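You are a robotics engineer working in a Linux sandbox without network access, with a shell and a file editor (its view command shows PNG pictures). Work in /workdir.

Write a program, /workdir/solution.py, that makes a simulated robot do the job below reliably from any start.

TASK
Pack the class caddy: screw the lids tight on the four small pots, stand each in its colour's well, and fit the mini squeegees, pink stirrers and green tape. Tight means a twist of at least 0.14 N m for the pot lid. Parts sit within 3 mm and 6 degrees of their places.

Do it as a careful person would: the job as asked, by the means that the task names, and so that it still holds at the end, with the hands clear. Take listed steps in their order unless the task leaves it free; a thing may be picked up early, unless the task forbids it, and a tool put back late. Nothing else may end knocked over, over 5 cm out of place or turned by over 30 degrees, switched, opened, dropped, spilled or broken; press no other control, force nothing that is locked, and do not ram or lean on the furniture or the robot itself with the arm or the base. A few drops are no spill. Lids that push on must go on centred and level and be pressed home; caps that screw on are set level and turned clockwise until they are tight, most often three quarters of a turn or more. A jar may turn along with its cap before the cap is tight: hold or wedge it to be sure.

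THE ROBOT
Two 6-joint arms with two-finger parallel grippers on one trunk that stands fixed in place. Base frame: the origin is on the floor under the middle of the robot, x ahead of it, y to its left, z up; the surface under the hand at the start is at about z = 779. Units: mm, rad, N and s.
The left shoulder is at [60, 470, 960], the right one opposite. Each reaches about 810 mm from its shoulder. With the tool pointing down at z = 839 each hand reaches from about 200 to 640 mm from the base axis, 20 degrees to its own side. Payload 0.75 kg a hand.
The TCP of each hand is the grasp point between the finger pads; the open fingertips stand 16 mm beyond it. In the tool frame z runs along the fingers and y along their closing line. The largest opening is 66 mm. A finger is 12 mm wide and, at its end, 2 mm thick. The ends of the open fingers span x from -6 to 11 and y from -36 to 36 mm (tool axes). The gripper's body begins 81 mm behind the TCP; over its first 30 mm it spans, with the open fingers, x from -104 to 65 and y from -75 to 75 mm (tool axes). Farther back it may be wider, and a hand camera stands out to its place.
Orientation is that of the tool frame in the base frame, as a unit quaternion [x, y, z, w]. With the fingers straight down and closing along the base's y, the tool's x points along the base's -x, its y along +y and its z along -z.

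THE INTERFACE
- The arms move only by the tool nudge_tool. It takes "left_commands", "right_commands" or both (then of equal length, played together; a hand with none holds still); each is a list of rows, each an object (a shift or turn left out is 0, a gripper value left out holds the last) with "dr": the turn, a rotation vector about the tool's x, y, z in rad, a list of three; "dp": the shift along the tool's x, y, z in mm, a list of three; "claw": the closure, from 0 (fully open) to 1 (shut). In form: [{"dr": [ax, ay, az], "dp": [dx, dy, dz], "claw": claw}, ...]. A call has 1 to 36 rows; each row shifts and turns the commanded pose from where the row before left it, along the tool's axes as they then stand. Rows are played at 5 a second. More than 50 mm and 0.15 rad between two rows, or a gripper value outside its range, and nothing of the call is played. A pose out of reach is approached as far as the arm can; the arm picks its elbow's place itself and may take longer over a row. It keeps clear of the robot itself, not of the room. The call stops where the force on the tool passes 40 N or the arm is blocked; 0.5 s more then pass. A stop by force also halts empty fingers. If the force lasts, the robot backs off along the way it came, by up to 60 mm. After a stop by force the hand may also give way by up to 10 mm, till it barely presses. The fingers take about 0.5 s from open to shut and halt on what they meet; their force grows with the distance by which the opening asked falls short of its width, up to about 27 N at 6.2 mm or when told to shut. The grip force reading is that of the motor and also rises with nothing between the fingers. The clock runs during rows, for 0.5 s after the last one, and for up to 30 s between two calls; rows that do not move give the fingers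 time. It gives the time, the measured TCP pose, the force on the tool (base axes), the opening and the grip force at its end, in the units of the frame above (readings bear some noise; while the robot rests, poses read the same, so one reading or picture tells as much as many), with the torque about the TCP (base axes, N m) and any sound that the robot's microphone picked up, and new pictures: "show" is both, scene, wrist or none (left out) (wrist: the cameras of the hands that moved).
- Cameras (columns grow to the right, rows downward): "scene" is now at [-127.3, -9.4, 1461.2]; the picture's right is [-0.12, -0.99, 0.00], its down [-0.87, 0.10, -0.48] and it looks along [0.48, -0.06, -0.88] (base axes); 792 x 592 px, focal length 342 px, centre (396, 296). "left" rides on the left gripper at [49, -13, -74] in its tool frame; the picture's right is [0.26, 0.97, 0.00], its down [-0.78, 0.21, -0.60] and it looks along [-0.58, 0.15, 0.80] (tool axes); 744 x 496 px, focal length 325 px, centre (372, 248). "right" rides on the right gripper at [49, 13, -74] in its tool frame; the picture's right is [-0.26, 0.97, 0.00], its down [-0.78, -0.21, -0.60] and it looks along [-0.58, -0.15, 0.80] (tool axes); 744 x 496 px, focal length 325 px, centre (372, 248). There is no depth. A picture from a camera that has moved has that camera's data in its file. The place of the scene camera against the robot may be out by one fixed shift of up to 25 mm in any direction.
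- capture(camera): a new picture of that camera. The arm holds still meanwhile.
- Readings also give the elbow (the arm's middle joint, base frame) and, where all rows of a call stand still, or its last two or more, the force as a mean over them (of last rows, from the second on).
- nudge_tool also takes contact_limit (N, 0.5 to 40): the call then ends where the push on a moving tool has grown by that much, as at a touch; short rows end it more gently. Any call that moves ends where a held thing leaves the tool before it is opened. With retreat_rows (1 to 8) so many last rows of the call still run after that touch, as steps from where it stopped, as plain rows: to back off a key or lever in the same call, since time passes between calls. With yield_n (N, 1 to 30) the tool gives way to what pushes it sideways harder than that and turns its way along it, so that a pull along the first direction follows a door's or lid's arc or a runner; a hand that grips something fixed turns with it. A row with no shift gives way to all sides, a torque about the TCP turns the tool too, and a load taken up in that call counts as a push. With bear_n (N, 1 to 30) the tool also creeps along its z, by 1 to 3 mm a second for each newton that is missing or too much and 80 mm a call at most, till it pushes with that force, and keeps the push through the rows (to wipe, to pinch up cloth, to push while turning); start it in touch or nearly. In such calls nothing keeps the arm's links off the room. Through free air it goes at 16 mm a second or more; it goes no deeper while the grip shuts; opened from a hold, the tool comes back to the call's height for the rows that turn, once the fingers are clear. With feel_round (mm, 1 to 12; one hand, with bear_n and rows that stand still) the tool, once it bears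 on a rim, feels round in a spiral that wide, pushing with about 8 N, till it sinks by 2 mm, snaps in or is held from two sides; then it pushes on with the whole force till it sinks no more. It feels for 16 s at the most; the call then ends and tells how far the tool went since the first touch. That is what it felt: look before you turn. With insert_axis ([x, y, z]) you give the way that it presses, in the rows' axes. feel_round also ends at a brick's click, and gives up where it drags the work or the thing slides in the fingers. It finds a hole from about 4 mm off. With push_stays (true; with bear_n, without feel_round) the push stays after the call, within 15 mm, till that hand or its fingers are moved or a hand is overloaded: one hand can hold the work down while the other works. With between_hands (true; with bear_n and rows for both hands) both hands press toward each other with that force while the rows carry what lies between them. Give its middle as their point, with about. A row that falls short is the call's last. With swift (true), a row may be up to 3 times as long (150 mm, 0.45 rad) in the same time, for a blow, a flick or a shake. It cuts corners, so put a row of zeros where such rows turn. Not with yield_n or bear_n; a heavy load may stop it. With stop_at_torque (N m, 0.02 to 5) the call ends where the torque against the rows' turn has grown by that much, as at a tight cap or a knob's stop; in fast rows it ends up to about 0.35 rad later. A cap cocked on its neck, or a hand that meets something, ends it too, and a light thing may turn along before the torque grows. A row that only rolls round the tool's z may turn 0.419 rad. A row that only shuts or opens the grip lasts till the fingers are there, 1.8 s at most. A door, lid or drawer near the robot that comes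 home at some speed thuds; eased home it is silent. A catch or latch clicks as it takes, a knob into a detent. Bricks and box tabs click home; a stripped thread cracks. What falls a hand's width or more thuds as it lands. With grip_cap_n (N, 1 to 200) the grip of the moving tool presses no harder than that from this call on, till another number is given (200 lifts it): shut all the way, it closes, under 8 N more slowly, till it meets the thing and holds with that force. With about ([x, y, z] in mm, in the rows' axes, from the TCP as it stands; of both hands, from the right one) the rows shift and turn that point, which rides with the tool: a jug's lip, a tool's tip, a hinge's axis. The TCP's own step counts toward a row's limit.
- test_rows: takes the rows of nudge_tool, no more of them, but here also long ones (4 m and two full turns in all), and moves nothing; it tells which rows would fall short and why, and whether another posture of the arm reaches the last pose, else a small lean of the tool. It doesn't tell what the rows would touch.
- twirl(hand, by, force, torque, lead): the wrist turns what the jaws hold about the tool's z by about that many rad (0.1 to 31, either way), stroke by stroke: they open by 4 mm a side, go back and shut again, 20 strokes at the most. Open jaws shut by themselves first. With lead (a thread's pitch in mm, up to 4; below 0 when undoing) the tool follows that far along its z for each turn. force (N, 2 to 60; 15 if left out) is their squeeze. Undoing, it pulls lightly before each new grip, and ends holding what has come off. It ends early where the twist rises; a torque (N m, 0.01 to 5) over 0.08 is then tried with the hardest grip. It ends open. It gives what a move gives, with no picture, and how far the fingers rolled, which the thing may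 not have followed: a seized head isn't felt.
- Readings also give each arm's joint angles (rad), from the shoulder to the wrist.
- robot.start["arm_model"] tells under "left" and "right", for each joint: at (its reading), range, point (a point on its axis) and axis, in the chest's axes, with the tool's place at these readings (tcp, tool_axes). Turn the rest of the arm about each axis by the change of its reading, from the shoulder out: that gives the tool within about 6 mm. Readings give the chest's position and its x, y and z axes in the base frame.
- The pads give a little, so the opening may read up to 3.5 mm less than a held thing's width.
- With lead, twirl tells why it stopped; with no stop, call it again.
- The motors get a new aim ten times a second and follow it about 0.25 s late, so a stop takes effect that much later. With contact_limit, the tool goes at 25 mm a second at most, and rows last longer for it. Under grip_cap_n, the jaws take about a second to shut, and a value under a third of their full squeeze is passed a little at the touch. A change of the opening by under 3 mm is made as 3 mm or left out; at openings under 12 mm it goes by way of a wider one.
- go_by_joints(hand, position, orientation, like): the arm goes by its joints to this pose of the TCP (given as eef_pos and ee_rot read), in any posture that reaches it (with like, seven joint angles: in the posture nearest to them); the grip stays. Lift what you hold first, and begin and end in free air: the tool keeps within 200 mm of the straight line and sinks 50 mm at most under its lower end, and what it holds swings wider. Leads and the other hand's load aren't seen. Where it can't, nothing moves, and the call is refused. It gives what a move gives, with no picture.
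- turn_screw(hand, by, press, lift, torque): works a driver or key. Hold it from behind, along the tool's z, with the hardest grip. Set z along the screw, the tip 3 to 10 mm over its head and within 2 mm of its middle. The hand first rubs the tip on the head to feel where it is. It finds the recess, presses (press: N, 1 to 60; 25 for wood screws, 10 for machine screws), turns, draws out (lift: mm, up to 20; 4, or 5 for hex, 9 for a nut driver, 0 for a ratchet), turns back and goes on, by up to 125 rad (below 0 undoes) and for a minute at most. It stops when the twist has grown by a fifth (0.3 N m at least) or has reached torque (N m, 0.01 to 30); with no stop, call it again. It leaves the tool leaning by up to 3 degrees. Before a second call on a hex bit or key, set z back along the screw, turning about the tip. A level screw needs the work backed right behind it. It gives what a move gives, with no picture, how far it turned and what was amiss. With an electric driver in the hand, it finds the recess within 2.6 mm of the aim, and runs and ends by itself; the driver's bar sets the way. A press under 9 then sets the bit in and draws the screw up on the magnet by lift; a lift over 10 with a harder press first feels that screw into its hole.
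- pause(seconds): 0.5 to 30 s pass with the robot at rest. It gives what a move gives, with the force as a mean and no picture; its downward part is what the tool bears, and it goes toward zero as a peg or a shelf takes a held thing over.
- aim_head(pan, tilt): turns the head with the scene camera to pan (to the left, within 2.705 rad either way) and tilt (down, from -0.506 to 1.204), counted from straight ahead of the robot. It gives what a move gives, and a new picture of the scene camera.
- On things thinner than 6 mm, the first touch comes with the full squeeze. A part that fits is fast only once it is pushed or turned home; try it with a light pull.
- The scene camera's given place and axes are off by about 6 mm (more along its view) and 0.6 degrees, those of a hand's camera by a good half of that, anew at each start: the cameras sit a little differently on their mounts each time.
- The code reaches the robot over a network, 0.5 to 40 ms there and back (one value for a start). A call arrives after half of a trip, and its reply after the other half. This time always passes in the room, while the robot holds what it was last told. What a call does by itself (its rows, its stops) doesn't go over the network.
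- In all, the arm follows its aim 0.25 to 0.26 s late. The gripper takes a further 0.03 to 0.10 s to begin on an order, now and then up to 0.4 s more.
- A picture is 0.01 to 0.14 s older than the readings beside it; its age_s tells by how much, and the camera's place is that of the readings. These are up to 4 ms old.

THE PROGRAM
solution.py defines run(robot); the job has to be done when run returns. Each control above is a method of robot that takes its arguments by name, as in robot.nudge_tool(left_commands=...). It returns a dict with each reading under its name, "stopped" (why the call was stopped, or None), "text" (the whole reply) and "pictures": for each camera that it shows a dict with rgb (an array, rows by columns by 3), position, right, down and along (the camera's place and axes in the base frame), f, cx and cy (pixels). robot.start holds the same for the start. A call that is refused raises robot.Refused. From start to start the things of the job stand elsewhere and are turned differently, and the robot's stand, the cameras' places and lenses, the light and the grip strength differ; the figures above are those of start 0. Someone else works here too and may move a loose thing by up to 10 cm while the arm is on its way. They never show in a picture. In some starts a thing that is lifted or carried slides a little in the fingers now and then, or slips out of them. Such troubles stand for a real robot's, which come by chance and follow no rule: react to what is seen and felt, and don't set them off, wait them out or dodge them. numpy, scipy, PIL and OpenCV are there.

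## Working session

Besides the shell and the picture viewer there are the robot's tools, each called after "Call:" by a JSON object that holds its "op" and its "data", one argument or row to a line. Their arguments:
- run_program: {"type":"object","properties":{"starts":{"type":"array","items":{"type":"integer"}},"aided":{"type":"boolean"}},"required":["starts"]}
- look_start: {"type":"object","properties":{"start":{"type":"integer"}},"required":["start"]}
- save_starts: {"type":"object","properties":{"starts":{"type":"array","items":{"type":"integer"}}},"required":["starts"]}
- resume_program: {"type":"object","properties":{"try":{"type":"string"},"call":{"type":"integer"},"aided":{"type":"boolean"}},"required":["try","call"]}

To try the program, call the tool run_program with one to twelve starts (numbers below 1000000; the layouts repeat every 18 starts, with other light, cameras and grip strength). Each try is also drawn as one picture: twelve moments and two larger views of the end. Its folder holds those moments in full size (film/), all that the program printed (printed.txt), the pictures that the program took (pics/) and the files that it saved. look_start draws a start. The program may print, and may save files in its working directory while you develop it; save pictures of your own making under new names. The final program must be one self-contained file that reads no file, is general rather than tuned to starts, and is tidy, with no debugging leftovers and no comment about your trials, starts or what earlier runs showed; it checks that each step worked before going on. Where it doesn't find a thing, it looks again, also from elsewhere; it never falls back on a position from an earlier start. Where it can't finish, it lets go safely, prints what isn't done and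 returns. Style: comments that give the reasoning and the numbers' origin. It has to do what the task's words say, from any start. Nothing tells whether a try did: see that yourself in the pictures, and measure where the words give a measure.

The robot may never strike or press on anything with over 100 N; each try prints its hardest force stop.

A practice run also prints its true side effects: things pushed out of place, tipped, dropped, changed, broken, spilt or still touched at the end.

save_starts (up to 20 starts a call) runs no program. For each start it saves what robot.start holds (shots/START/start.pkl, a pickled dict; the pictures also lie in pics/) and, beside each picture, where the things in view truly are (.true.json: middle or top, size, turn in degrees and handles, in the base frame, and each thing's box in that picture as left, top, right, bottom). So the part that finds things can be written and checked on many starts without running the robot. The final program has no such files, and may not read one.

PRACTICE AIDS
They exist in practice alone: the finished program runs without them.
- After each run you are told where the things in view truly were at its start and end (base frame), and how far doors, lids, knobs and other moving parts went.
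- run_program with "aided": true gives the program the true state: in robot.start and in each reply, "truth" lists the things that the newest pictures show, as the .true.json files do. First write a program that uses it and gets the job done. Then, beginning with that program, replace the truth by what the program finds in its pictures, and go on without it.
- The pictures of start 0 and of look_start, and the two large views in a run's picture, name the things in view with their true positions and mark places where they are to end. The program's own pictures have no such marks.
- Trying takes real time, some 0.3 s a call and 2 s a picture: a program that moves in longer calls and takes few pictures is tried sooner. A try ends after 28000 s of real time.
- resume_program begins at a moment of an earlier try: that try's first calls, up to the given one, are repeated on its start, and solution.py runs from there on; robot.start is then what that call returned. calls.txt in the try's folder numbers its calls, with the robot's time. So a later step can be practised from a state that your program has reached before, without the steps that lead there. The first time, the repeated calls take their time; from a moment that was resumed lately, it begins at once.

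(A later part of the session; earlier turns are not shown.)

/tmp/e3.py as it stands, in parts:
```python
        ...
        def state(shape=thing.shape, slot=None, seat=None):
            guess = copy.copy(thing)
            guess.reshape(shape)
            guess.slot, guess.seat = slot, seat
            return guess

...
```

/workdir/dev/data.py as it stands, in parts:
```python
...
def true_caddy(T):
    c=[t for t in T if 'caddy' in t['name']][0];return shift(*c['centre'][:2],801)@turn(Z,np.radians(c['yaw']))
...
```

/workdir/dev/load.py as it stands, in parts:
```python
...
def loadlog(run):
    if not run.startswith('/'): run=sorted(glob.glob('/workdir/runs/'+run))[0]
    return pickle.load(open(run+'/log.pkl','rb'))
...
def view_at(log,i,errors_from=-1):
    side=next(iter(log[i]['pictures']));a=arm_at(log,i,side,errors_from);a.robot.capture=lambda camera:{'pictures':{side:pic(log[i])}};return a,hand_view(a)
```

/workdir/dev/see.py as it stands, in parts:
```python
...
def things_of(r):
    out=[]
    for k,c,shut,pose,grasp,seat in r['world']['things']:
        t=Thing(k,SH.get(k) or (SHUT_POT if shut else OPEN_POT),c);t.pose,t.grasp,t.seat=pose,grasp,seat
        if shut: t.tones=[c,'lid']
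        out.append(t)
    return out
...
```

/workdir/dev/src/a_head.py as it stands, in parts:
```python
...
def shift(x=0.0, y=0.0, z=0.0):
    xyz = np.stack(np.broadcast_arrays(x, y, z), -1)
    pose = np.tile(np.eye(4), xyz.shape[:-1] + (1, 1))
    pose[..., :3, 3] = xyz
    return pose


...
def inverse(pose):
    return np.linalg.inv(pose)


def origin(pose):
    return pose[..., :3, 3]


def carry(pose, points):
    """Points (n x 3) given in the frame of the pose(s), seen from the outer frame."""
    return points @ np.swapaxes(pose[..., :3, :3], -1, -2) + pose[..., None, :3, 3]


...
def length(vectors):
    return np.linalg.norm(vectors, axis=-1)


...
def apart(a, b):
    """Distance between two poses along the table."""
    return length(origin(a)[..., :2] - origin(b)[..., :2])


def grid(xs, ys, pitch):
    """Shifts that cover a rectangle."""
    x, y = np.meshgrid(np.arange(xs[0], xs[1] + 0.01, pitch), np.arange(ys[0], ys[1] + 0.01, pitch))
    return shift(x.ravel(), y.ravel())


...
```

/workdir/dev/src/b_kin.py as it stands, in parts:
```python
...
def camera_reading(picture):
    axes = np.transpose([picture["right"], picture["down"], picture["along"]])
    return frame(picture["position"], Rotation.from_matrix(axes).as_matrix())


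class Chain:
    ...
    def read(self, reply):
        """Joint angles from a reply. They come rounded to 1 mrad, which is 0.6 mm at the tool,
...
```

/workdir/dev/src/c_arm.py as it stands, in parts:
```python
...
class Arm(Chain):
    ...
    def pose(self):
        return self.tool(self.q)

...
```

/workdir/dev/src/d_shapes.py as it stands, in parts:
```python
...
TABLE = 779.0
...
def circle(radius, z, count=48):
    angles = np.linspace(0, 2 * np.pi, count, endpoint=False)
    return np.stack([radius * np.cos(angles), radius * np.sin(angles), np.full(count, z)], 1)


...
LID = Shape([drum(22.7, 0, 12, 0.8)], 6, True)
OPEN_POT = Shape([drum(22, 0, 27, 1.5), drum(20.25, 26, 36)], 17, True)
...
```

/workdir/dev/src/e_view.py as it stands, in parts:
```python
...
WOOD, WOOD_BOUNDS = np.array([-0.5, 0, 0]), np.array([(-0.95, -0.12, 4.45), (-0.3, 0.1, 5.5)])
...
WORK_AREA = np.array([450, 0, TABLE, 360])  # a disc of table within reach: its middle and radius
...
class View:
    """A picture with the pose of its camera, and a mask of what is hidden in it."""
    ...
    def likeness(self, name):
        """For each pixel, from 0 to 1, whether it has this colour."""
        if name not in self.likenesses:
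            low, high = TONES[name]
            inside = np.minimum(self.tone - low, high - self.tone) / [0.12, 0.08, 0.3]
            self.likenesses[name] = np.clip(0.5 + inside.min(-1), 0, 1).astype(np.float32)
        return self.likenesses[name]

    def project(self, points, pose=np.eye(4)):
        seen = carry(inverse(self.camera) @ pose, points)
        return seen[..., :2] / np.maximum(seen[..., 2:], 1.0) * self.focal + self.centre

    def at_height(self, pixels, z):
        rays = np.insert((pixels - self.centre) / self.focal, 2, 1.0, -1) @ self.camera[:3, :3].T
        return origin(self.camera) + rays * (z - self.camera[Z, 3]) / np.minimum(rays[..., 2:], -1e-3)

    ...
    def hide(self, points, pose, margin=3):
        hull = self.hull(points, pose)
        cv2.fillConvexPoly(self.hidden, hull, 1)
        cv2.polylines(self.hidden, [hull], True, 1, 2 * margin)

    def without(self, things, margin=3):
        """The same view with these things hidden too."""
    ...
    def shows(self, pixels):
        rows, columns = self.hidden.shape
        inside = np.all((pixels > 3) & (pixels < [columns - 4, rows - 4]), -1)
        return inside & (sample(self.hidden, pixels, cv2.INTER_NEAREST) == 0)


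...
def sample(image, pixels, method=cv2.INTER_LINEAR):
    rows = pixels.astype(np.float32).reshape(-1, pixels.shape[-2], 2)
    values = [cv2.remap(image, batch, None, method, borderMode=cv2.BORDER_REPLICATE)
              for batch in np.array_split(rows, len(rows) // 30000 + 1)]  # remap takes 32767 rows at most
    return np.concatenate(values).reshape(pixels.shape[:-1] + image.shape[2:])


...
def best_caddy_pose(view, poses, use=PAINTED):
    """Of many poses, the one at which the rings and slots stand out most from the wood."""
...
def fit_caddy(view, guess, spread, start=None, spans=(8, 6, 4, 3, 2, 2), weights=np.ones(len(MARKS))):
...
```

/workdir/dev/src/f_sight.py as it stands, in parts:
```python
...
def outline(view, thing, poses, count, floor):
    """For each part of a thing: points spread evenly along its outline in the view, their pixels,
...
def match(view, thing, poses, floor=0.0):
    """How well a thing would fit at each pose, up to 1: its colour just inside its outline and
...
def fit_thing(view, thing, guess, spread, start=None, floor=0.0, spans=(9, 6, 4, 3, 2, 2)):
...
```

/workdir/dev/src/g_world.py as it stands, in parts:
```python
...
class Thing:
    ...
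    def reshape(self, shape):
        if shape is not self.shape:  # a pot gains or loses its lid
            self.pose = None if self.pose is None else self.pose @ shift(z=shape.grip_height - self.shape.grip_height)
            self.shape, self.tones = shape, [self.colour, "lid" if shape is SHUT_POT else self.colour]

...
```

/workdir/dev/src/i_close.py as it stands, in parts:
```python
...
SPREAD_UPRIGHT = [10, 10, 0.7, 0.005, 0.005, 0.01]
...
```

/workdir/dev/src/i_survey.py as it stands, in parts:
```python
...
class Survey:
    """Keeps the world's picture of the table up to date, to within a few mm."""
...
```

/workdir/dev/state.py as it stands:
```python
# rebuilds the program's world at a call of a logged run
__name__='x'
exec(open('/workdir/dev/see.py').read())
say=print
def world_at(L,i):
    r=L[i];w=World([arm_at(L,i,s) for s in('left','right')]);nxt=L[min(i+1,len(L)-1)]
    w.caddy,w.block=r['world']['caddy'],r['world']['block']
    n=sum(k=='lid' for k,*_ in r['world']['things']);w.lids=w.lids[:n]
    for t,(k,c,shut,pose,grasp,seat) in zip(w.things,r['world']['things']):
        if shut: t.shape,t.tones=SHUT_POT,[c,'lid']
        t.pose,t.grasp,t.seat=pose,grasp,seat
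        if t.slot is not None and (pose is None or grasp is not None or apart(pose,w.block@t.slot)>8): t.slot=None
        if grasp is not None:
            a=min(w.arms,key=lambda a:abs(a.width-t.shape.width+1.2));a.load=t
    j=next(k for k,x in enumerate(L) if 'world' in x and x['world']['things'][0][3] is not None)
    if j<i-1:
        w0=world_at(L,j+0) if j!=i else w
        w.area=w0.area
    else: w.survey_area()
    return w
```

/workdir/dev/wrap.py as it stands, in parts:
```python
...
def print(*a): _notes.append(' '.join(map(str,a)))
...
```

View /tmp/ov.png

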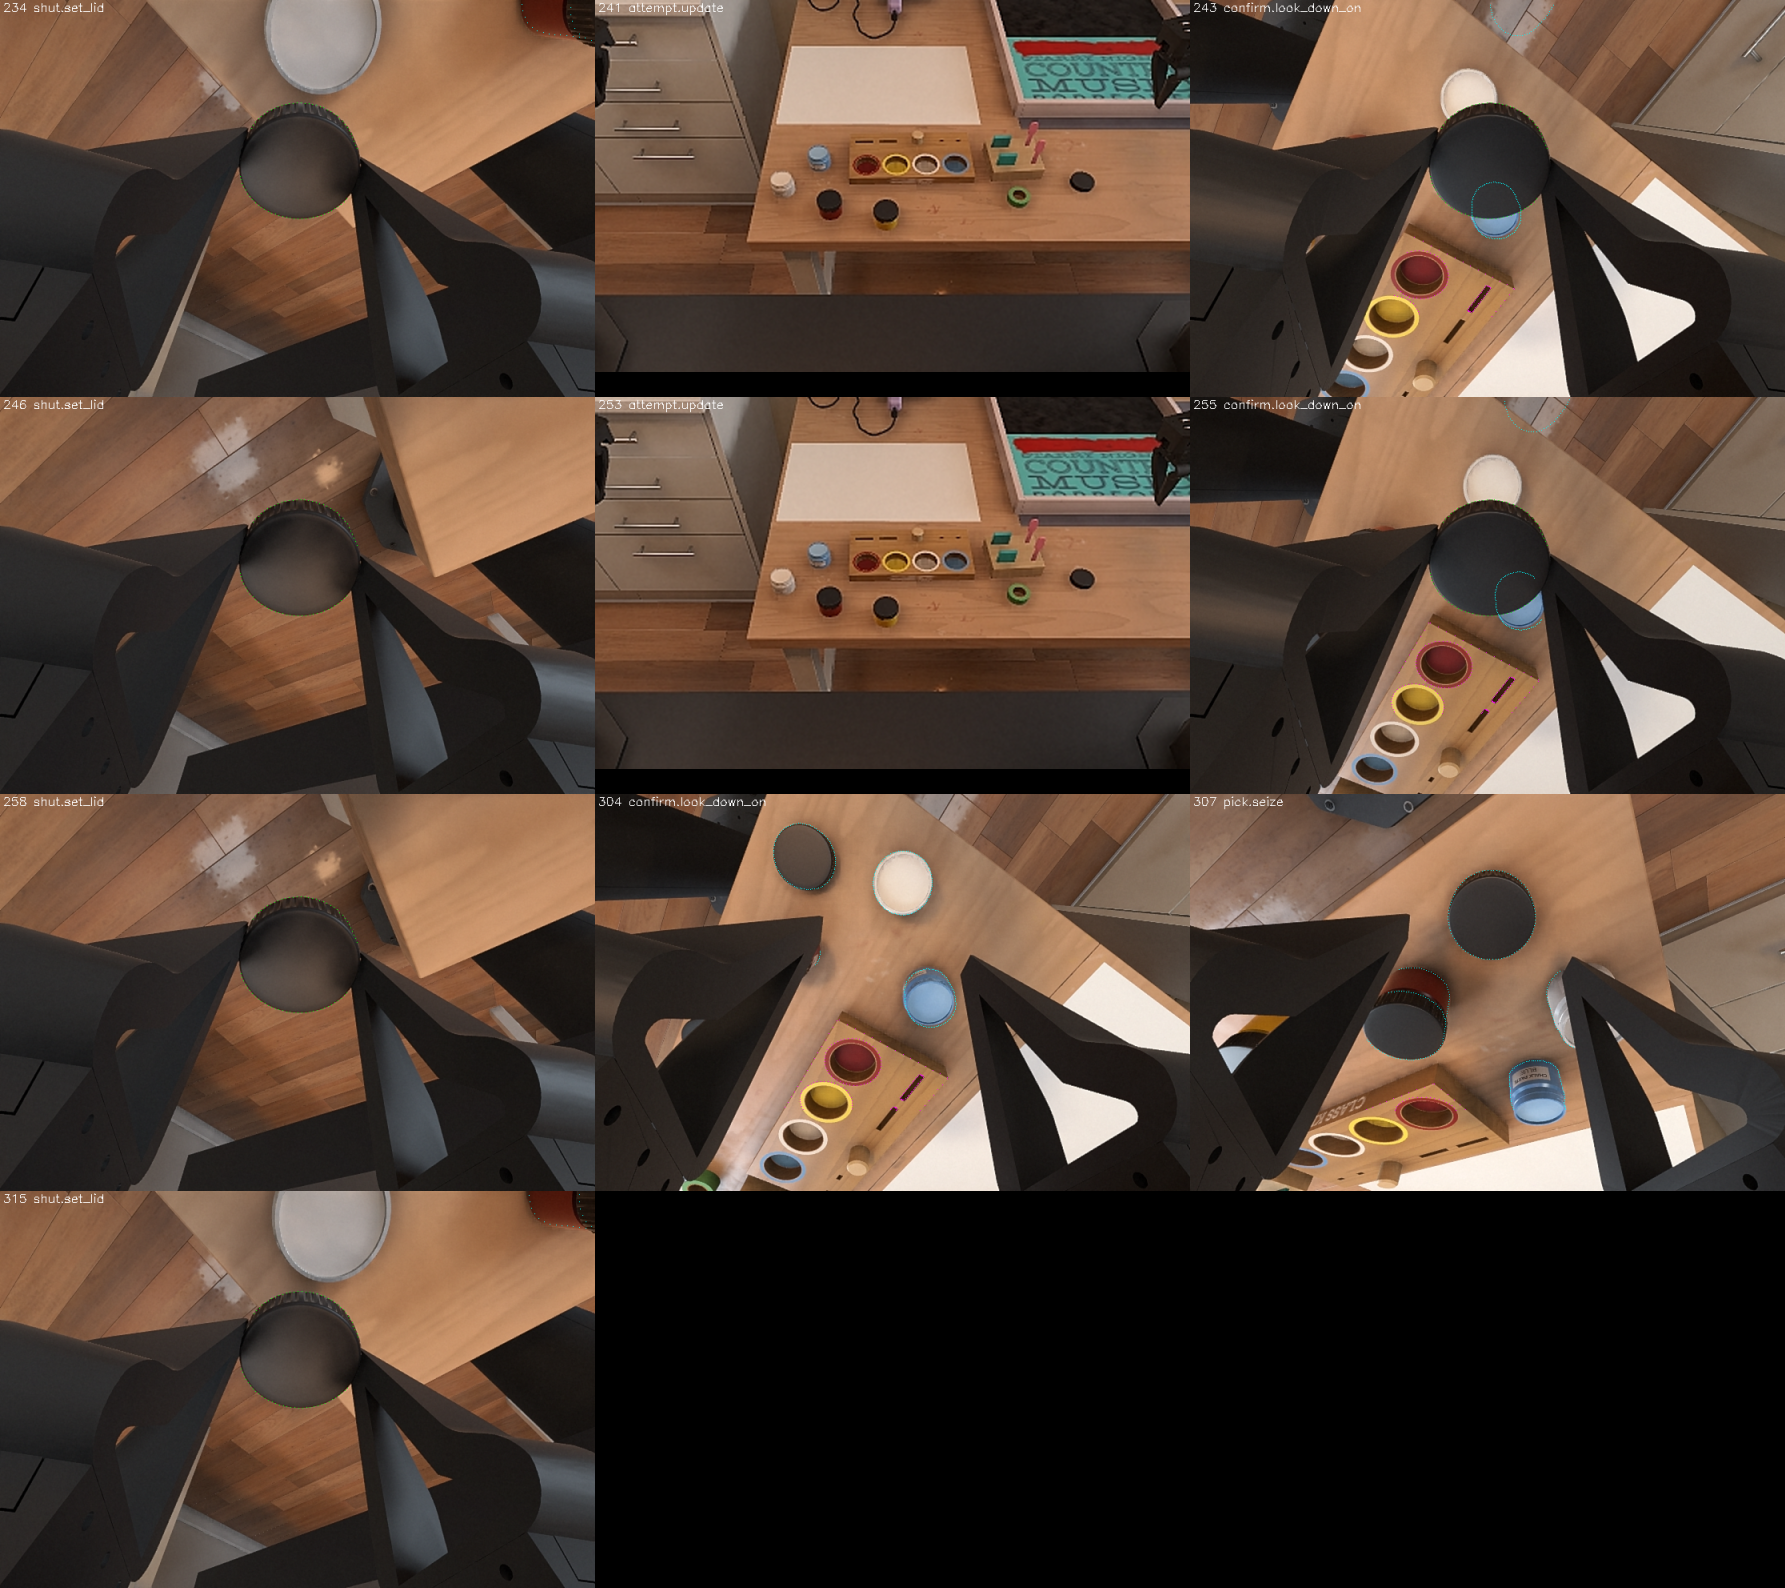

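```bash
cd /workdir; cat dev/data.py; cat > /tmp/t20.py <<'EOF'
exec(open('/workdir/dev/state.py').read())
import sys
L=loadlog('043_start47')
for i in (234,315):
    w=world_at(L,i);a,v=view_at(L,i)
    pot=w.pots[2]
    v.hide(LID.points,a.pose@a.load.grasp) if a.load else [v.hide(LID.points,a.pose@t.grasp) for t in w.lids if t.grasp is not None]
    print(origin(pot.pose), v.tone[40,400],v.tone[100,400],v.tone[110,400],v.tone[60,520],v.tone[60,300],v.rgb[40,400],v.rgb[60,520])
    for floor in 0,TABLE+5:
        f=fit_thing(v,pot,pot.pose,SPREAD_UPRIGHT,floor=floor);print(f.support,f.count,origin(f.pose),match(v,pot,f.pose[None],floor))
    cv2.imwrite('/tmp/l%d.png'%i,np.hstack([v.rgb[:,:,::-1],np.repeat((v.likeness('white')*255).astype(np.uint8)[...,None],3,2)])[:250])
cv2.imwrite('/tmp/ov.png',np.vstack([cv2.imread('/tmp/l%d.png'%i) for i in (234,315)]))
EOF
python3 /tmp/t20.py
```

```text
exec(open('/workdir/dev/load.py').read())
RUNS=['016_start0','017_start1','017_start2','017_start3','017_start8']+['020_start%d'%i for i in range(104,111)]
def true_things(T):
    out=[]
    for t in T:
        n=t['name']
        k=('lid',LID) if 'pot lid' in n else (n.split()[0],OPEN_POT) if 'paste pot' in n else ('squeegee',SQUEEGEE) if 'mini squeegee' in n else ('stirrer',STIRRER) if 'paddle' in n else ('tape',TAPE) if 'green tape' in n else None
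        if k: out.append((k[0],k[1],shift(t['centre'][0],t['centre'][1],t['foot_top_z'][0]+k[1].grip_height)@turn(Z,np.radians(t['yaw']))))
    return out
def true_caddy(T):
    c=[t for t in T if 'caddy' in t['name']][0];return shift(*c['centre'][:2],801)@turn(Z,np.radians(c['yaw']))
def head_entry(L): return next(r for r in L if r['name']=='aim_head')
def mk(k,sh): return Thing('pot',sh,k) if k in COLOURS else Thing(k,sh)
def draw(img,view,thing,pose,floor=0,col=(0,255,0)):
    for _,px,n,sh in outline(view,thing,pose[None],96,floor):
        for p in px[0][sh[0]]: cv2.circle(img,(int(round(p[0])),int(round(p[1]))),0,col,-1)
[430.38 198.28 796.  ] [0.03 0.   0.4 ] [ 0.05 -0.    0.38] [0.06 0.   0.43] [-0.51  0.03  0.19] [-0.3  -0.   -0.01] [167 159 155] [179 131  92]
0.36666666666666664 22 [432.46 199.31 794.74] [0.11]
0.36666666666666664 22 [432.46 199.31 794.74] [0.11]
[431.97 198.18 795.73] [ 0.02 -0.    0.41] [0.05 0.   0.39] [0.1  0.   0.13] [-0.49  0.02  0.2 ] [-0.32 -0.    0.01] [172 161 157] [178 132  94]
0.48214285714285715 27 [433.47 198.73 795.4 ] [0.23]
0.48214285714285715 27 [433.47 198.73 795.4 ] [0.23]
```

View /tmp/ov.png

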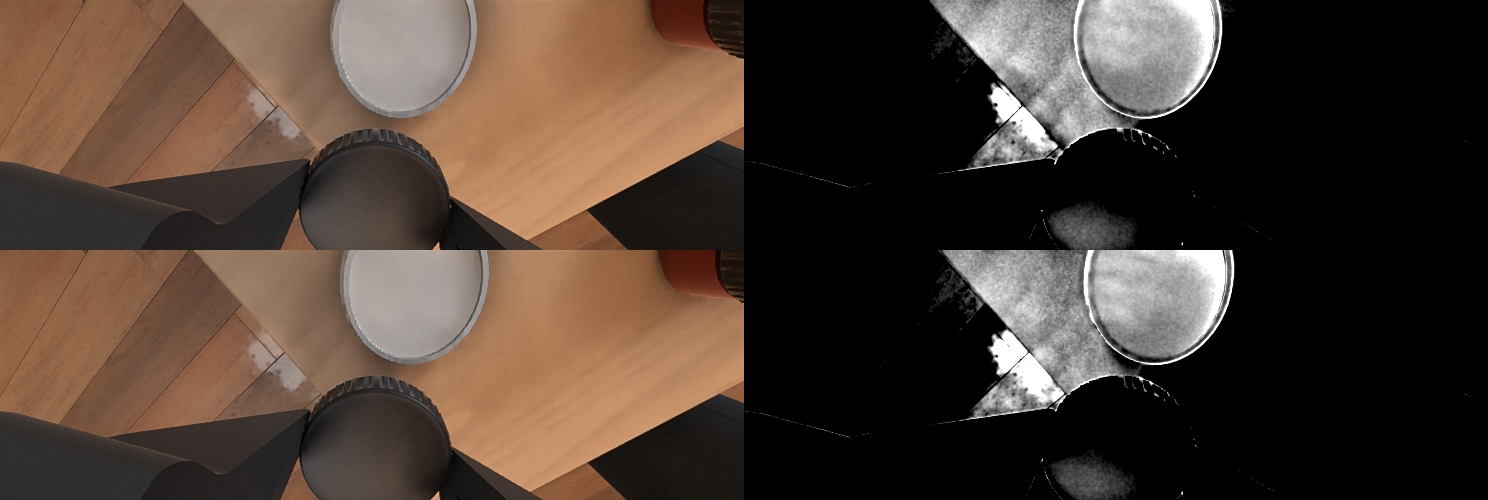

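```bash
cd /workdir; cat dev/load.py; cat > /tmp/t21.py <<'EOF'
exec(open('/workdir/dev/state.py').read())
import sys,glob,pickle
def raw_tone(rgb):
    c=cv2.GaussianBlur(rgb.astype(np.float32),(0,0),0.6)
    r,g,b=np.moveaxis(np.log(c+12),-1,0);return np.dstack([b-r,g-(r+b)/2,(r+g+b)/3])
out={}
for run in sorted(glob.glob('/workdir/runs/'+sys.argv[1])):
    run=run.split('/')[-1];L=loadlog(run);area=None;rows=[]
    for i,r in enumerate(L):
        if not r['pictures'] or 'scene' in r['pictures'] or 'world' not in r: continue
        if r['world']['things'][0][3] is None and area is None: known=False
        else: known=True
        if known and area is None: area=world_at(L,i).area
        a,v=view_at(L,i);tone=raw_tone(v.rgb)
        probes=np.mgrid[:tone.shape[1]:4,:tone.shape[0]:4].reshape(2,-1).T
        places,tones=v.at_height(probes,TABLE),tone[probes[:,1],probes[:,0]]
        wood=np.all((tones>WOOD_BOUNDS[0])&(tones<WOOD_BOUNDS[1]),1)
        w1=wood&(length(places-WORK_AREA[:3])<WORK_AREA[3])
        w2=wood&(area.find_simplex(places[:,:2])>=0) if area is not None else w1
        c1=np.median(tones[w1],0) if w1.any() else np.full(3,np.nan);c2=np.median(tones[w2],0) if w2.any() else np.full(3,np.nan)
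        # white pot's top, if in view
        wt=np.full(3,np.nan);T=things_of(r);p=T[2]
        if p.pose is not None and p.grasp is None and p.shape is OPEN_POT:
            px=v.project(circle(10,15,8),p.pose)
            if v.shows(px).all() and carry(inverse(v.camera)@p.pose,np.zeros((1,3)))[0,2]>40: wt=np.median(sample(tone,px),0)
        rows.append((i,a.side,r['stack'][-3],known,c1,c2,w1.sum(),w2.sum(),wt))
    out[run]=rows
pickle.dump(out,open('/tmp/casts_%s.pkl'%sys.argv[2],'wb'))
EOF
(python3 /tmp/t21.py '043_*' a & python3 /tmp/t21.py '040_*' b; wait); cat > /tmp/t22.py <<'EOF'
import pickle,numpy as np
np.set_printoptions(precision=2,suppress=True,linewidth=200)
D={**pickle.load(open('/tmp/casts_a.pkl','rb')),**pickle.load(open('/tmp/casts_b.pkl','rb'))}
for run,rows in D.items():
    for side in 'left','right':
        R=[r for r in rows if r[1]==side]
        cal=np.nanmedian([r[4] for r in R if not r[3]],0)
        c1=np.array([r[4] for r in R if r[3]]);c2=np.array([r[5] for r in R if r[3]])
        W=[r for r in R if r[3] and not np.isnan(r[8][0])]
        s=''
        if W:
            wt=np.array([r[8] for r in W]);a=np.array([r[4] for r in W]);b=np.array([r[5] for r in W])
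            f=lambda x:'%.2f..%.2f'%(np.nanmin(x),np.nanmax(x))
            s='white n%d now %s hull %s cal %s'%(len(W),f(wt[:,0]-a[:,0]-0.5),f(wt[:,0]-b[:,0]-0.5),f(wt[:,0]-cal[0]-0.5))
        print(run[4:],side[0],'cal',cal,'now',np.nanpercentile(c1[:,0]-cal[0],[0,50,100]),'hull',np.nanpercentile(c2[:,0]-cal[0],[0,50,100]),'br',np.nanpercentile(c2[:,2]-cal[2],[0,100]),s)
EOF
python3 /tmp/t22.py
```

```text
import glob,pickle,sys,time,json,os
for _f in sorted(glob.glob(''+os.environ.get('SRC','/workdir/dev/src')+'/*.py')): exec(compile(open(_f).read(),_f,'exec'))
np.set_printoptions(precision=2,suppress=True,linewidth=200)
def montage(T,cols,name='/tmp/ov.png',sc=1):
    T=[cv2.resize(t,None,fx=sc,fy=sc,interpolation=cv2.INTER_AREA if sc<1 else cv2.INTER_CUBIC) if sc!=1 else t for t in T]
    h,w=max(t.shape[0] for t in T),max(t.shape[1] for t in T)
    T=[cv2.copyMakeBorder(t,0,h-t.shape[0],0,w-t.shape[1],0) for t in T]
    while len(T)%cols: T.append(T[0]*0)
    cv2.imwrite(name,np.vstack([np.hstack(T[i:i+cols]) for i in range(0,len(T),cols)])[...,::-1])
def loadlog(run):
    if not run.startswith('/'): run=sorted(glob.glob('/workdir/runs/'+run))[0]
    return pickle.load(open(run+'/log.pkl','rb'))
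def pic(r,c=None):
    p=dict(r['pictures'][c or next(iter(r['pictures']))]);p['rgb']=cv2.imdecode(p['jpg'],1);return p
class FakeRobot:
    def __init__(s,start): s.start=start
def arm_at(log,i,side,errors_from=-1):
    a=Arm(FakeRobot(log[0]),side);j=i
    while 'left_eef_pos' not in log[j]: j-=1
    a.take_in(log[j]);a.set_errors(log[errors_from]['arms'][side]['errors']);return a

def view_at(log,i,errors_from=-1):
    side=next(iter(log[i]['pictures']));a=arm_at(log,i,side,errors_from);a.robot.capture=lambda camera:{'pictures':{side:pic(log[i])}};return a,hand_view(a)
start36 l cal [-0.46  0.01  5.05] now [-0.1   0.02  0.09] hull [-0.1   0.02  0.09] br [-0.43  0.14] 
start36 r cal [-0.53 -0.01  4.98] now [-0.1   0.02  0.07] hull [-0.14  0.    0.06] br [-0.27  0.21] 
start37 l cal [-0.43 -0.04  4.95] now [-0.09 -0.    0.05] hull [-0.1  -0.01  0.06] br [-0.28  0.24] white n2 now -0.15..-0.10 hull -0.17..-0.09 cal -0.13..-0.08
start37 r cal [-0.47 -0.03  5.01] now [-0.15  0.    0.07] hull [-0.16 -0.    0.08] br [-0.35  0.27] 
start38 l cal [-0.49 -0.01  4.99] now [-0.14  0.01  0.05] hull [-0.15  0.02  0.06] br [-0.2  0.2] white n1 now -0.10..-0.10 hull -0.09..-0.09 cal -0.07..-0.07
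start38 r cal [-0.45 -0.01  4.91] now [-0.13 -0.    0.07] hull [-0.17 -0.01  0.06] br [-0.23  0.16] 
start39 l cal [-0.46 -0.02  4.95] now [-0.02  0.02  0.04] hull [-0.01  0.04  0.13] br [-0.15  0.27] white n4 now -0.10..-0.03 hull -0.12..-0.06 cal -0.06..-0.04
start39 r cal [-0.51 -0.02  4.95] now [-0.14  0.02  0.07] hull [-0.16 -0.    0.07] br [-0.41  0.28] 
start42 l cal [-0.53 -0.    4.95] now [-0.13  0.02  0.13] hull [-0.13  0.01  0.17] br [-0.28  0.13] white n3 now -0.20..-0.10 hull -0.21..-0.11 cal -0.18..-0.07
start42 r cal [-0.58 -0.01  5.03] now [-0.09 -0.02  0.04] hull [-0.12 -0.03  0.04] br [-0.38  0.2 ] 
start43 l cal [-0.49 -0.    4.98] now [-0.13  0.    0.07] hull [-0.13  0.01  0.07] br [-0.38  0.1 ] white n1 now -0.06..-0.06 hull -0.04..-0.04 cal -0.07..-0.07
start43 r cal [-0.51 -0.01  5.05] now [-0.16 -0.01  0.04] hull [-0.2  -0.01  0.05] br [-0.27  0.07] 
start44 l cal [-0.56  0.    4.98] now [-0.07  0.02  0.06] hull [-0.08  0.02  0.15] br [-0.12  0.36] white n3 now -0.09..-0.03 hull -0.07..-0.02 cal -0.07..0.00
start44 r cal [-0.71 -0.01  5.08] now [-0.11 -0.01  0.12] hull [-0.11 -0.01  0.11] br [-0.2   0.19] white n1 now 0.10..0.10 hull 0.09..0.09 cal 0.14..0.14
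start47 l cal [-0.55 -0.01  4.96] now [-0.08 -0.01  0.07] hull [-0.09 -0.01  0.1 ] br [-0.2   0.12] white n11 now -0.42..0.03 hull -0.12..0.02 cal -0.35..-0.02
start47 r cal [-0.62 -0.    4.96] now [-0.11 -0.01  0.12] hull [-0.17 -0.    0.11] br [-0.32  0.19] white n39 now -0.72..-0.08 hull -0.72..-0.08 cal -0.71..-0.09
start48 l cal [-0.52  0.    4.93] now [0.01 0.05 0.11] hull [-0.01  0.05  0.15] br [-0.09  0.26] white n4 now -0.21..0.00 hull -0.26..-0.04 cal -0.12..0.06
start48 r cal [-0.55 -0.02  4.83] now [-0.18 -0.04  0.04] hull [-0.16 -0.01  0.04] br [-0.23  0.14] white n1 now -0.14..-0.14 hull -0.14..-0.14 cal -0.12..-0.12
start50 l cal [-0.6  -0.02  4.91] now [-0.07  0.01  0.06] hull [-0.17  0.01  0.08] br [-0.25  0.13] white n2 now -0.11..-0.03 hull -0.08..-0.00 cal -0.06..-0.03
start50 r cal [-0.59 -0.01  4.99] now [-0.06 -0.01  0.08] hull [-0.07 -0.    0.08] br [-0.33  0.25] 
start10 l cal [-0.57  0.    5.01] now [-0.2  -0.    0.15] hull [-0.2   0.    0.18] br [-0.28  0.11] white n1 now -0.11..-0.11 hull -0.08..-0.08 cal -0.02..-0.02
start10 r cal [-0.61  0.01  4.96] now [-0.14 -0.09  0.02] hull [-0.2  -0.08  0.02] br [-0.19  0.22] 
start13 l cal [-0.57 -0.02  4.96] now [-0.16  0.03  0.09] hull [-0.19  0.03  0.16] br [-0.19  0.21] white n5 now -0.11..-0.06 hull -0.11..-0.05 cal -0.09..-0.01
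start13 r cal [-0.53 -0.02  5.11] now [-0.14  0.    0.15] hull [-0.17  0.01  0.16] br [-0.54  0.28] 
start15 l cal [-0.55 -0.01  4.95] now [-0.1   0.02  0.07] hull [-0.11  0.01  0.11] br [-0.33  0.34] white n5 now -0.12..-0.05 hull -0.15..-0.04 cal -0.10..-0.04
start15 r cal [-0.56  0.    5.02] now [-0.07  0.03  0.12] hull [-0.15  0.    0.11] br [-0.37  0.3 ] 
start16 l cal [-0.51 -0.02  4.86] now [-0.07 -0.    0.07] hull [-0.09 -0.01  0.07] br [-0.2   0.26] white n3 now -0.29..-0.10 hull -0.28..-0.12 cal -0.27..-0.08
start16 r cal [-0.42 -0.02  4.87] now [-0.01  0.03  0.08] hull [-0.14  0.03  0.08] br [-0.29  0.23] 
start17 l cal [-0.55 -0.03  5.02] now [-0.12 -0.01  0.05] hull [-0.15 -0.    0.05] br [-0.38  0.08] white n1 now -0.07..-0.07 hull -0.08..-0.08 cal -0.05..-0.05
start17 r cal [-0.56 -0.03  5.04] now [-0.13 -0.02  0.09] hull [-0.17 -0.07  0.11] br [-0.4  0.1] 
start4 l cal [-0.51  0.01  4.99] now [-0.09  0.01  0.1 ] hull [-0.1   0.02  0.13] br [-0.45  0.21] white n1 now 0.02..0.02 hull 0.01..0.01 cal 0.01..0.01
start4 r cal [-0.65  0.    5.01] now [-0.16 -0.02  0.22] hull [-0.18  0.    0.12] br [-0.52  0.21] 
start5 l cal [-0.62 -0.01  4.91] now [-0.05  0.02  0.2 ] hull [-0.06  0.01  0.21] br [-0.12  0.13] 
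start5 r cal [-0.64 -0.01  5.1 ] now [-0.12 -0.02  0.05] hull [-0.22 -0.03  0.06] br [-0.55  0.18] 
start9 l cal [-0.53 -0.01  4.82] now [-0.14  0.    0.04] hull [-0.16  0.    0.09] br [-0.27  0.2 ] white n1 now -0.12..-0.12 hull -0.11..-0.11 cal -0.12..-0.12
start9 r cal [-0.59 -0.    4.99] now [-0.09  0.    0.09] hull [-0.18  0.01  0.1 ] br [-0.14  0.34] white n1 now -0.06..-0.06 hull -0.06..-0.06 cal -0.06..-0.06
```

```bash
cd /workdir; cat > /tmp/t23.py <<'EOF'
exec(open('/workdir/dev/state.py').read())
import sys,glob,pickle
rows=[]
for run in sorted(sum([glob.glob('/workdir/runs/'+g) for g in sys.argv[1].split(',')],[])):
    run=run.split('/')[-1]
    try: L=loadlog(run)
    except Exception: continue
    for i,r in enumerate(L[:420]):
        if not r['pictures'] or 'world' not in r or 'truth' not in r or r['name']=='start': continue
        if r['world']['caddy'] is None: continue
        head='scene' in r['pictures']
        if head:
            p=pic(r,'scene');v=View(p,camera_reading(p))
            f=fit_caddy(v,true_caddy(r['truth']),Survey.CADDY_SPREAD,best_caddy_pose(v,true_caddy(r['truth'])@grid((-30,30),(-30,30),2)),spans=(3,2,2,2))
            v=View(p,true_caddy(r['truth'])@inverse(f.pose)@camera_reading(p))
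        else: a,v=view_at(L,i)
        lids=[t['centre'] for t in r['truth'] if 'pot lid' in t['name']]
        for t in r['truth']:
            if 'paste pot' not in t['name'] or abs(t['centre'][2]-797)>2: continue
            c=t['name'].split()[0]
            if c not in('white','blue'): continue
            shut=any(length(np.subtract(l[:2],t['centre'][:2]))<20 for l in lids)
            th=Thing('pot',OPEN_POT,c);pose=shift(*t['centre'][:2],TABLE+17)
            if carry(inverse(v.camera)@pose,np.zeros((1,3)))[0,2]<40: continue
            vv=v.without([x for x in things_of(r) if x.grasp is None and x.pose is not None and apart(x.pose,pose)>20 and length(origin(x.pose)-origin(v.camera))<length(origin(pose)-origin(v.camera))])
            if not head:
                for x in things_of(r):
                    if x.grasp is not None: vv.hide(x.shape.points,a.pose@x.grasp)
            if shut: continue
            off=max(3*v.focal/length(origin(pose)-origin(v.camera)),1.6)
            I=[];O=[]
            for _,px,n,sh in outline(vv,th,pose[None],48,0):
                I.append(sample(v.tone,px-off*n)[sh]);O.append(sample(v.tone,px+1.5*off*n)[sh])
            I=np.vstack(I);O=np.vstack(O)
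            if len(I)>15: rows.append((run,i,head,c,I,O))
pickle.dump(rows,open('/tmp/tones_%s.pkl'%sys.argv[2],'wb'))
EOF
(python3 /tmp/t23.py '043_*,042_*' a & python3 /tmp/t23.py '040_*,039_*,038_*' b; wait); cat > /tmp/t24.py <<'EOF'
import pickle,numpy as np
np.set_printoptions(precision=2,suppress=True,linewidth=200)
R=pickle.load(open('/tmp/tones_a.pkl','rb'))+pickle.load(open('/tmp/tones_b.pkl','rb'))
for head in True,False:
    for c in 'white','blue':
        S=[r for r in R if r[2]==head and r[3]==c]
        m=np.array([np.median(r[4],0) for r in S]);o=np.array([np.median(r[5],0) for r in S])
        print(head,c,len(S));print(np.percentile(m,[0,1,5,25,50,75,95,99,100],axis=0).T);print(' out',np.percentile(o,[0,1,5,25,50,75,95,99,100],axis=0).T[0])
EOF
python3 /tmp/t24.py
```

```text
True white 238
[[-0.2  -0.2  -0.18 -0.14 -0.13 -0.1  -0.07 -0.02  0.01]
 [-0.01 -0.01 -0.01 -0.01 -0.    0.    0.01  0.02  0.02]
 [ 0.11  0.11  0.16  0.26  0.32  0.37  0.43  0.47  0.53]]
 out [-0.6  -0.58 -0.53 -0.51 -0.49 -0.44 -0.37 -0.28 -0.23]
True blue 284
[[ 0.13  0.14  0.16  0.2   0.26  0.3   0.33  0.34  0.35]
 [-0.02 -0.02 -0.01 -0.01 -0.    0.    0.02  0.03  0.03]
 [-0.09 -0.09 -0.06  0.02  0.09  0.2   0.27  0.31  0.32]]
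 out [-0.65 -0.61 -0.52 -0.49 -0.46 -0.43 -0.4  -0.34 -0.33]
False white 534
[[-0.66 -0.47 -0.42 -0.22 -0.14 -0.08 -0.02  0.02  0.08]
 [-0.06 -0.04 -0.02 -0.01 -0.   -0.    0.01  0.01  0.25]
 [-0.64 -0.35 -0.17 -0.01  0.11  0.24  0.43  0.48  0.56]]
 out [-0.76 -0.66 -0.54 -0.49 -0.45 -0.39 -0.14 -0.04 -0.01]
False blue 660
[[-0.55 -0.5  -0.43  0.1   0.29  0.37  0.47  0.58  0.63]
 [-0.06 -0.04 -0.03 -0.01  0.    0.01  0.03  0.04  0.05]
 [-0.6  -0.52 -0.36 -0.16 -0.04  0.06  0.16  0.29  0.34]]
 out [-0.7  -0.61 -0.55 -0.5  -0.46 -0.41 -0.17  0.14  0.46]
```

```bash
cd /workdir; awk '/inspect the caddy/{f=1} f' runs/043_start42/notes.txt | grep -vE 'seat (red|yellow|white|blue|tape)|SETBACK|^inspect' | cut -c1-200 | head -120
```

```text
[772 1153] inspect the caddy
[776 1162]   seat squeegee [-0.07  1.34  0.11 -0.04 -0.    0.  ] True
[776 1162]   seat squeegee [ 1.09  1.44  0.21 -0.04  0.03 -0.  ] True
[779 1168]   seat stirrer [ 0.56  1.03  0.47 -0.02  0.01 -0.02] True
[779 1168]   seat stirrer [-0.22  0.11 -0.   -0.   -0.   -0.14] False
[786 1175] fit a stirrer at +103 mm
[791 1184]   caddy fit 0.0 0
[797 1189]   inside [ -0.06   0.51 -11.81] home [  0.77  -2.92 -13.89] lean 0.79
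[798 1190]   release [  0.57  -0.13 -14.  ]
[802 1193]   caddy fit 0.0 0
[802 1193]   seat stirrer [-0.7  -4.44  0.65  0.08 -0.01  0.07] True
[802 1193] inspect the caddy
[806 1201]   seat squeegee [-0.15  1.16  0.21 -0.03 -0.    0.01] True
[806 1201]   seat squeegee [ 1.1   1.32  0.28 -0.04  0.03  0.  ] True
[809 1208]   seat stirrer [ 0.7   0.87  0.42 -0.01  0.01 -0.03] True
[809 1208]   seat stirrer [-0.33 -7.06 -0.01  0.12 -0.01  0.01] False
[816 1214] fit a stirrer at +103 mm
[821 1223]   caddy fit 0.23214285714285715 13
[828 1230]   inside [ -0.11   0.41 -10.88] home [  1.31  -3.68 -14.51] lean 0.65
[830 1231]   release [ -0.63  -0.15 -14.07]
[834 1235]   caddy fit 0.0 0
[834 1235]   seat stirrer [ 0.8  -0.26  1.06  0.    0.01  0.01] True
[834 1235] inspect the caddy
[838 1242]   seat squeegee [-0.16  1.38  0.14 -0.04 -0.    0.  ] True
[838 1242]   seat squeegee [ 1.11  1.41  0.24 -0.04  0.03 -0.  ] True
[841 1249]   seat stirrer [ 0.55  1.25  0.33 -0.02  0.01  0.02] True
[841 1249]   seat stirrer [ 0.68  0.18 -0.   -0.    0.01 -0.15] False
[848 1256] fit a stirrer at +103 mm
[853 1265]   caddy fit 0.0 0
[859 1270]   inside [ -0.37   0.69 -11.22] home [  0.1   -2.01 -13.8 ] lean 0.78
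[861 1272]   release [  0.82  -0.8  -13.83]
[865 1275]   seat stirrer [ 2.6  -3.87  0.57  0.07  0.04  0.07] True
[865 1275] inspect the caddy
[869 1283]   seat squeegee [-0.18  1.3   0.22 -0.04 -0.01  0.01] True
[869 1283]   seat squeegee [ 1.18  1.48  0.23 -0.04  0.03 -0.  ] True
[872 1290]   seat stirrer [ 0.58  1.29  0.34 -0.02  0.01  0.02] True
[872 1290]   seat stirrer [-0.43 -6.68 -0.01  0.11 -0.01  0.01] False
[879 1296] fit a stirrer at +103 mm
[884 1306]   caddy fit 0.5 9
[890 1311]   inside [  0.27   0.26 -10.65] home [ -0.27  -2.77 -14.31] lean 0.65
[891 1312]   release [  0.3   -0.49 -14.12]
[895 1315]   seat stirrer [ 2.43  1.3   1.06 -0.02  0.04  0.02] True
[895 1315] inspect the caddy
[899 1323]   seat squeegee [-0.07  1.2   0.22 -0.03 -0.    0.01] True
[899 1323]   seat squeegee [ 1.06  1.38  0.24 -0.04  0.03  0.  ] True
[902 1329]   seat stirrer [ 0.69  1.03  0.42 -0.02  0.01 -0.03] True
[902 1329]   seat stirrer [-0.45  0.07 -0.   -0.   -0.01 -0.15] False
[909 1336] fit a stirrer at +103 mm
[914 1345]   caddy fit 0.0 0
[920 1350]   inside [  0.     0.76 -12.52] home [ -0.22  -1.13 -13.59] lean 0.78
[921 1351]   release [  0.07  -0.21 -13.57]
[925 1354]   caddy fit 0.0 0
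[925 1354]   seat stirrer [ 0.13 -0.29  1.43  0.    0.    0.01] True
[925 1354] inspect the caddy
[929 1362]   seat squeegee [-0.13  1.42  0.16 -0.04 -0.    0.  ] True
[929 1362]   seat squeegee [ 1.06  1.36  0.26 -0.04  0.03  0.  ] True
[932 1368]   seat stirrer [ 0.77  0.84  0.48 -0.01  0.01 -0.03] True
[932 1368]   seat stirrer [-0.56  0.11 -0.   -0.   -0.01 -0.14] False
[939 1375] fit a stirrer at +103 mm
[944 1384]   caddy fit 0.0 0
[951 1390]   inside [ -0.69  -0.04 -11.89] home [ -0.8   -4.04 -14.54] lean 0.78
[952 1391]   release [ -0.14  -1.52 -14.81]
[956 1394]   caddy fit 0.0 0
[956 1394]   seat stirrer [ 0.31 -4.54  0.66  0.08  0.01  0.07] True
[956 1394] inspect the caddy
[960 1402]   seat squeegee [-0.17  1.18  0.2  -0.03 -0.    0.  ] True
[960 1402]   seat squeegee [ 0.99  1.3   0.23 -0.04  0.03 -0.  ] True
[963 1409]   seat stirrer [ 0.63  1.02  0.39 -0.02  0.01  0.01] True
[963 1409]   seat stirrer [ 0.33 -6.78 -0.01  0.11  0.01  0.01] False
[970 1416] fit a stirrer at +103 mm
[975 1425]   caddy fit 0.34782608695652173 8
[981 1430]   inside [  0.47   0.54 -10.68] home [ -0.54  -2.27 -14.08] lean 0.65
[982 1431]   release [  0.43  -0.29 -14.1 ]
[986 1435]   caddy fit 0.0 0
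[986 1435]   seat stirrer [-0.17 -4.31  0.54  0.07 -0.    0.07] True
[986 1435] inspect the caddy
[990 1442]   seat squeegee [-0.21  1.34  0.17 -0.04 -0.01  0.01] True
[990 1442]   seat squeegee [ 1.09  1.51  0.22 -0.04  0.03 -0.  ] True
[993 1449]   seat stirrer [ 0.61  0.85  0.43 -0.01  0.01 -0.03] True
[993 1449]   seat stirrer [-0.18 -7.36 -0.01  0.12 -0.    0.01] False
[1000 1456] fit a stirrer at +103 mm
[1005 1464]   caddy fit 0.0 0
[1011 1470]   inside [  0.25   0.55 -10.84] home [ -0.03  -0.38 -14.8 ] lean 0.65
[1012 1471]   release [  0.04   0.03 -14.9 ]
[1016 1475]   caddy fit 0.0 0
[1016 1475]   seat stirrer [ 0.65 -2.86  0.73  0.05  0.01  0.07] True
[1016 1475] inspect the caddy
[1020 1482]   seat squeegee [-0.2   1.25  0.2  -0.04 -0.01  0.01] True
[1020 1482]   seat squeegee [ 1.04  1.42  0.23 -0.04  0.03  0.  ] True
[1023 1489]   seat stirrer [ 0.7   0.89  0.39 -0.02  0.01 -0.03] True
[1030 1496] fit a stirrer at +103 mm
[1034 1504]   tumbled stirrer [(np.float64(0.92), array([582., -54., 855.]), np.float64(0.06))]
[1037 1510]   caddy fit 0.0 0
[1037 1510]   tumbled stirrer [(np.float64(0.99), array([582., -53., 856.]), np.float64(0.05))]
[1043 1514]   inside [  0.14   0.76 -11.14] home [  0.43  -3.67 -13.41] lean 0.66
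[1045 1516]   release [  0.56  -1.17 -13.85]
[1049 1520]   caddy fit 0.36 9
[1049 1520]   seat stirrer [ 0.09  1.65  0.88 -0.03  0.    0.07] True
[1049 1520] inspect the caddy
[1053 1527]   seat squeegee [-0.29  1.3   0.15 -0.04 -0.01  0.01] True
[1053 1527]   seat squeegee [ 1.09  1.36  0.22 -0.04  0.03  0.  ] True
[1056 1534]   seat stirrer [ 0.52  1.2   0.32 -0.02  0.01  0.02] True
[1056 1534]   seat stirrer [-0.46  0.48 -0.   -0.01 -0.01 -0.  ] True
[1057 1538] end; cpu 94 pictures 193
```

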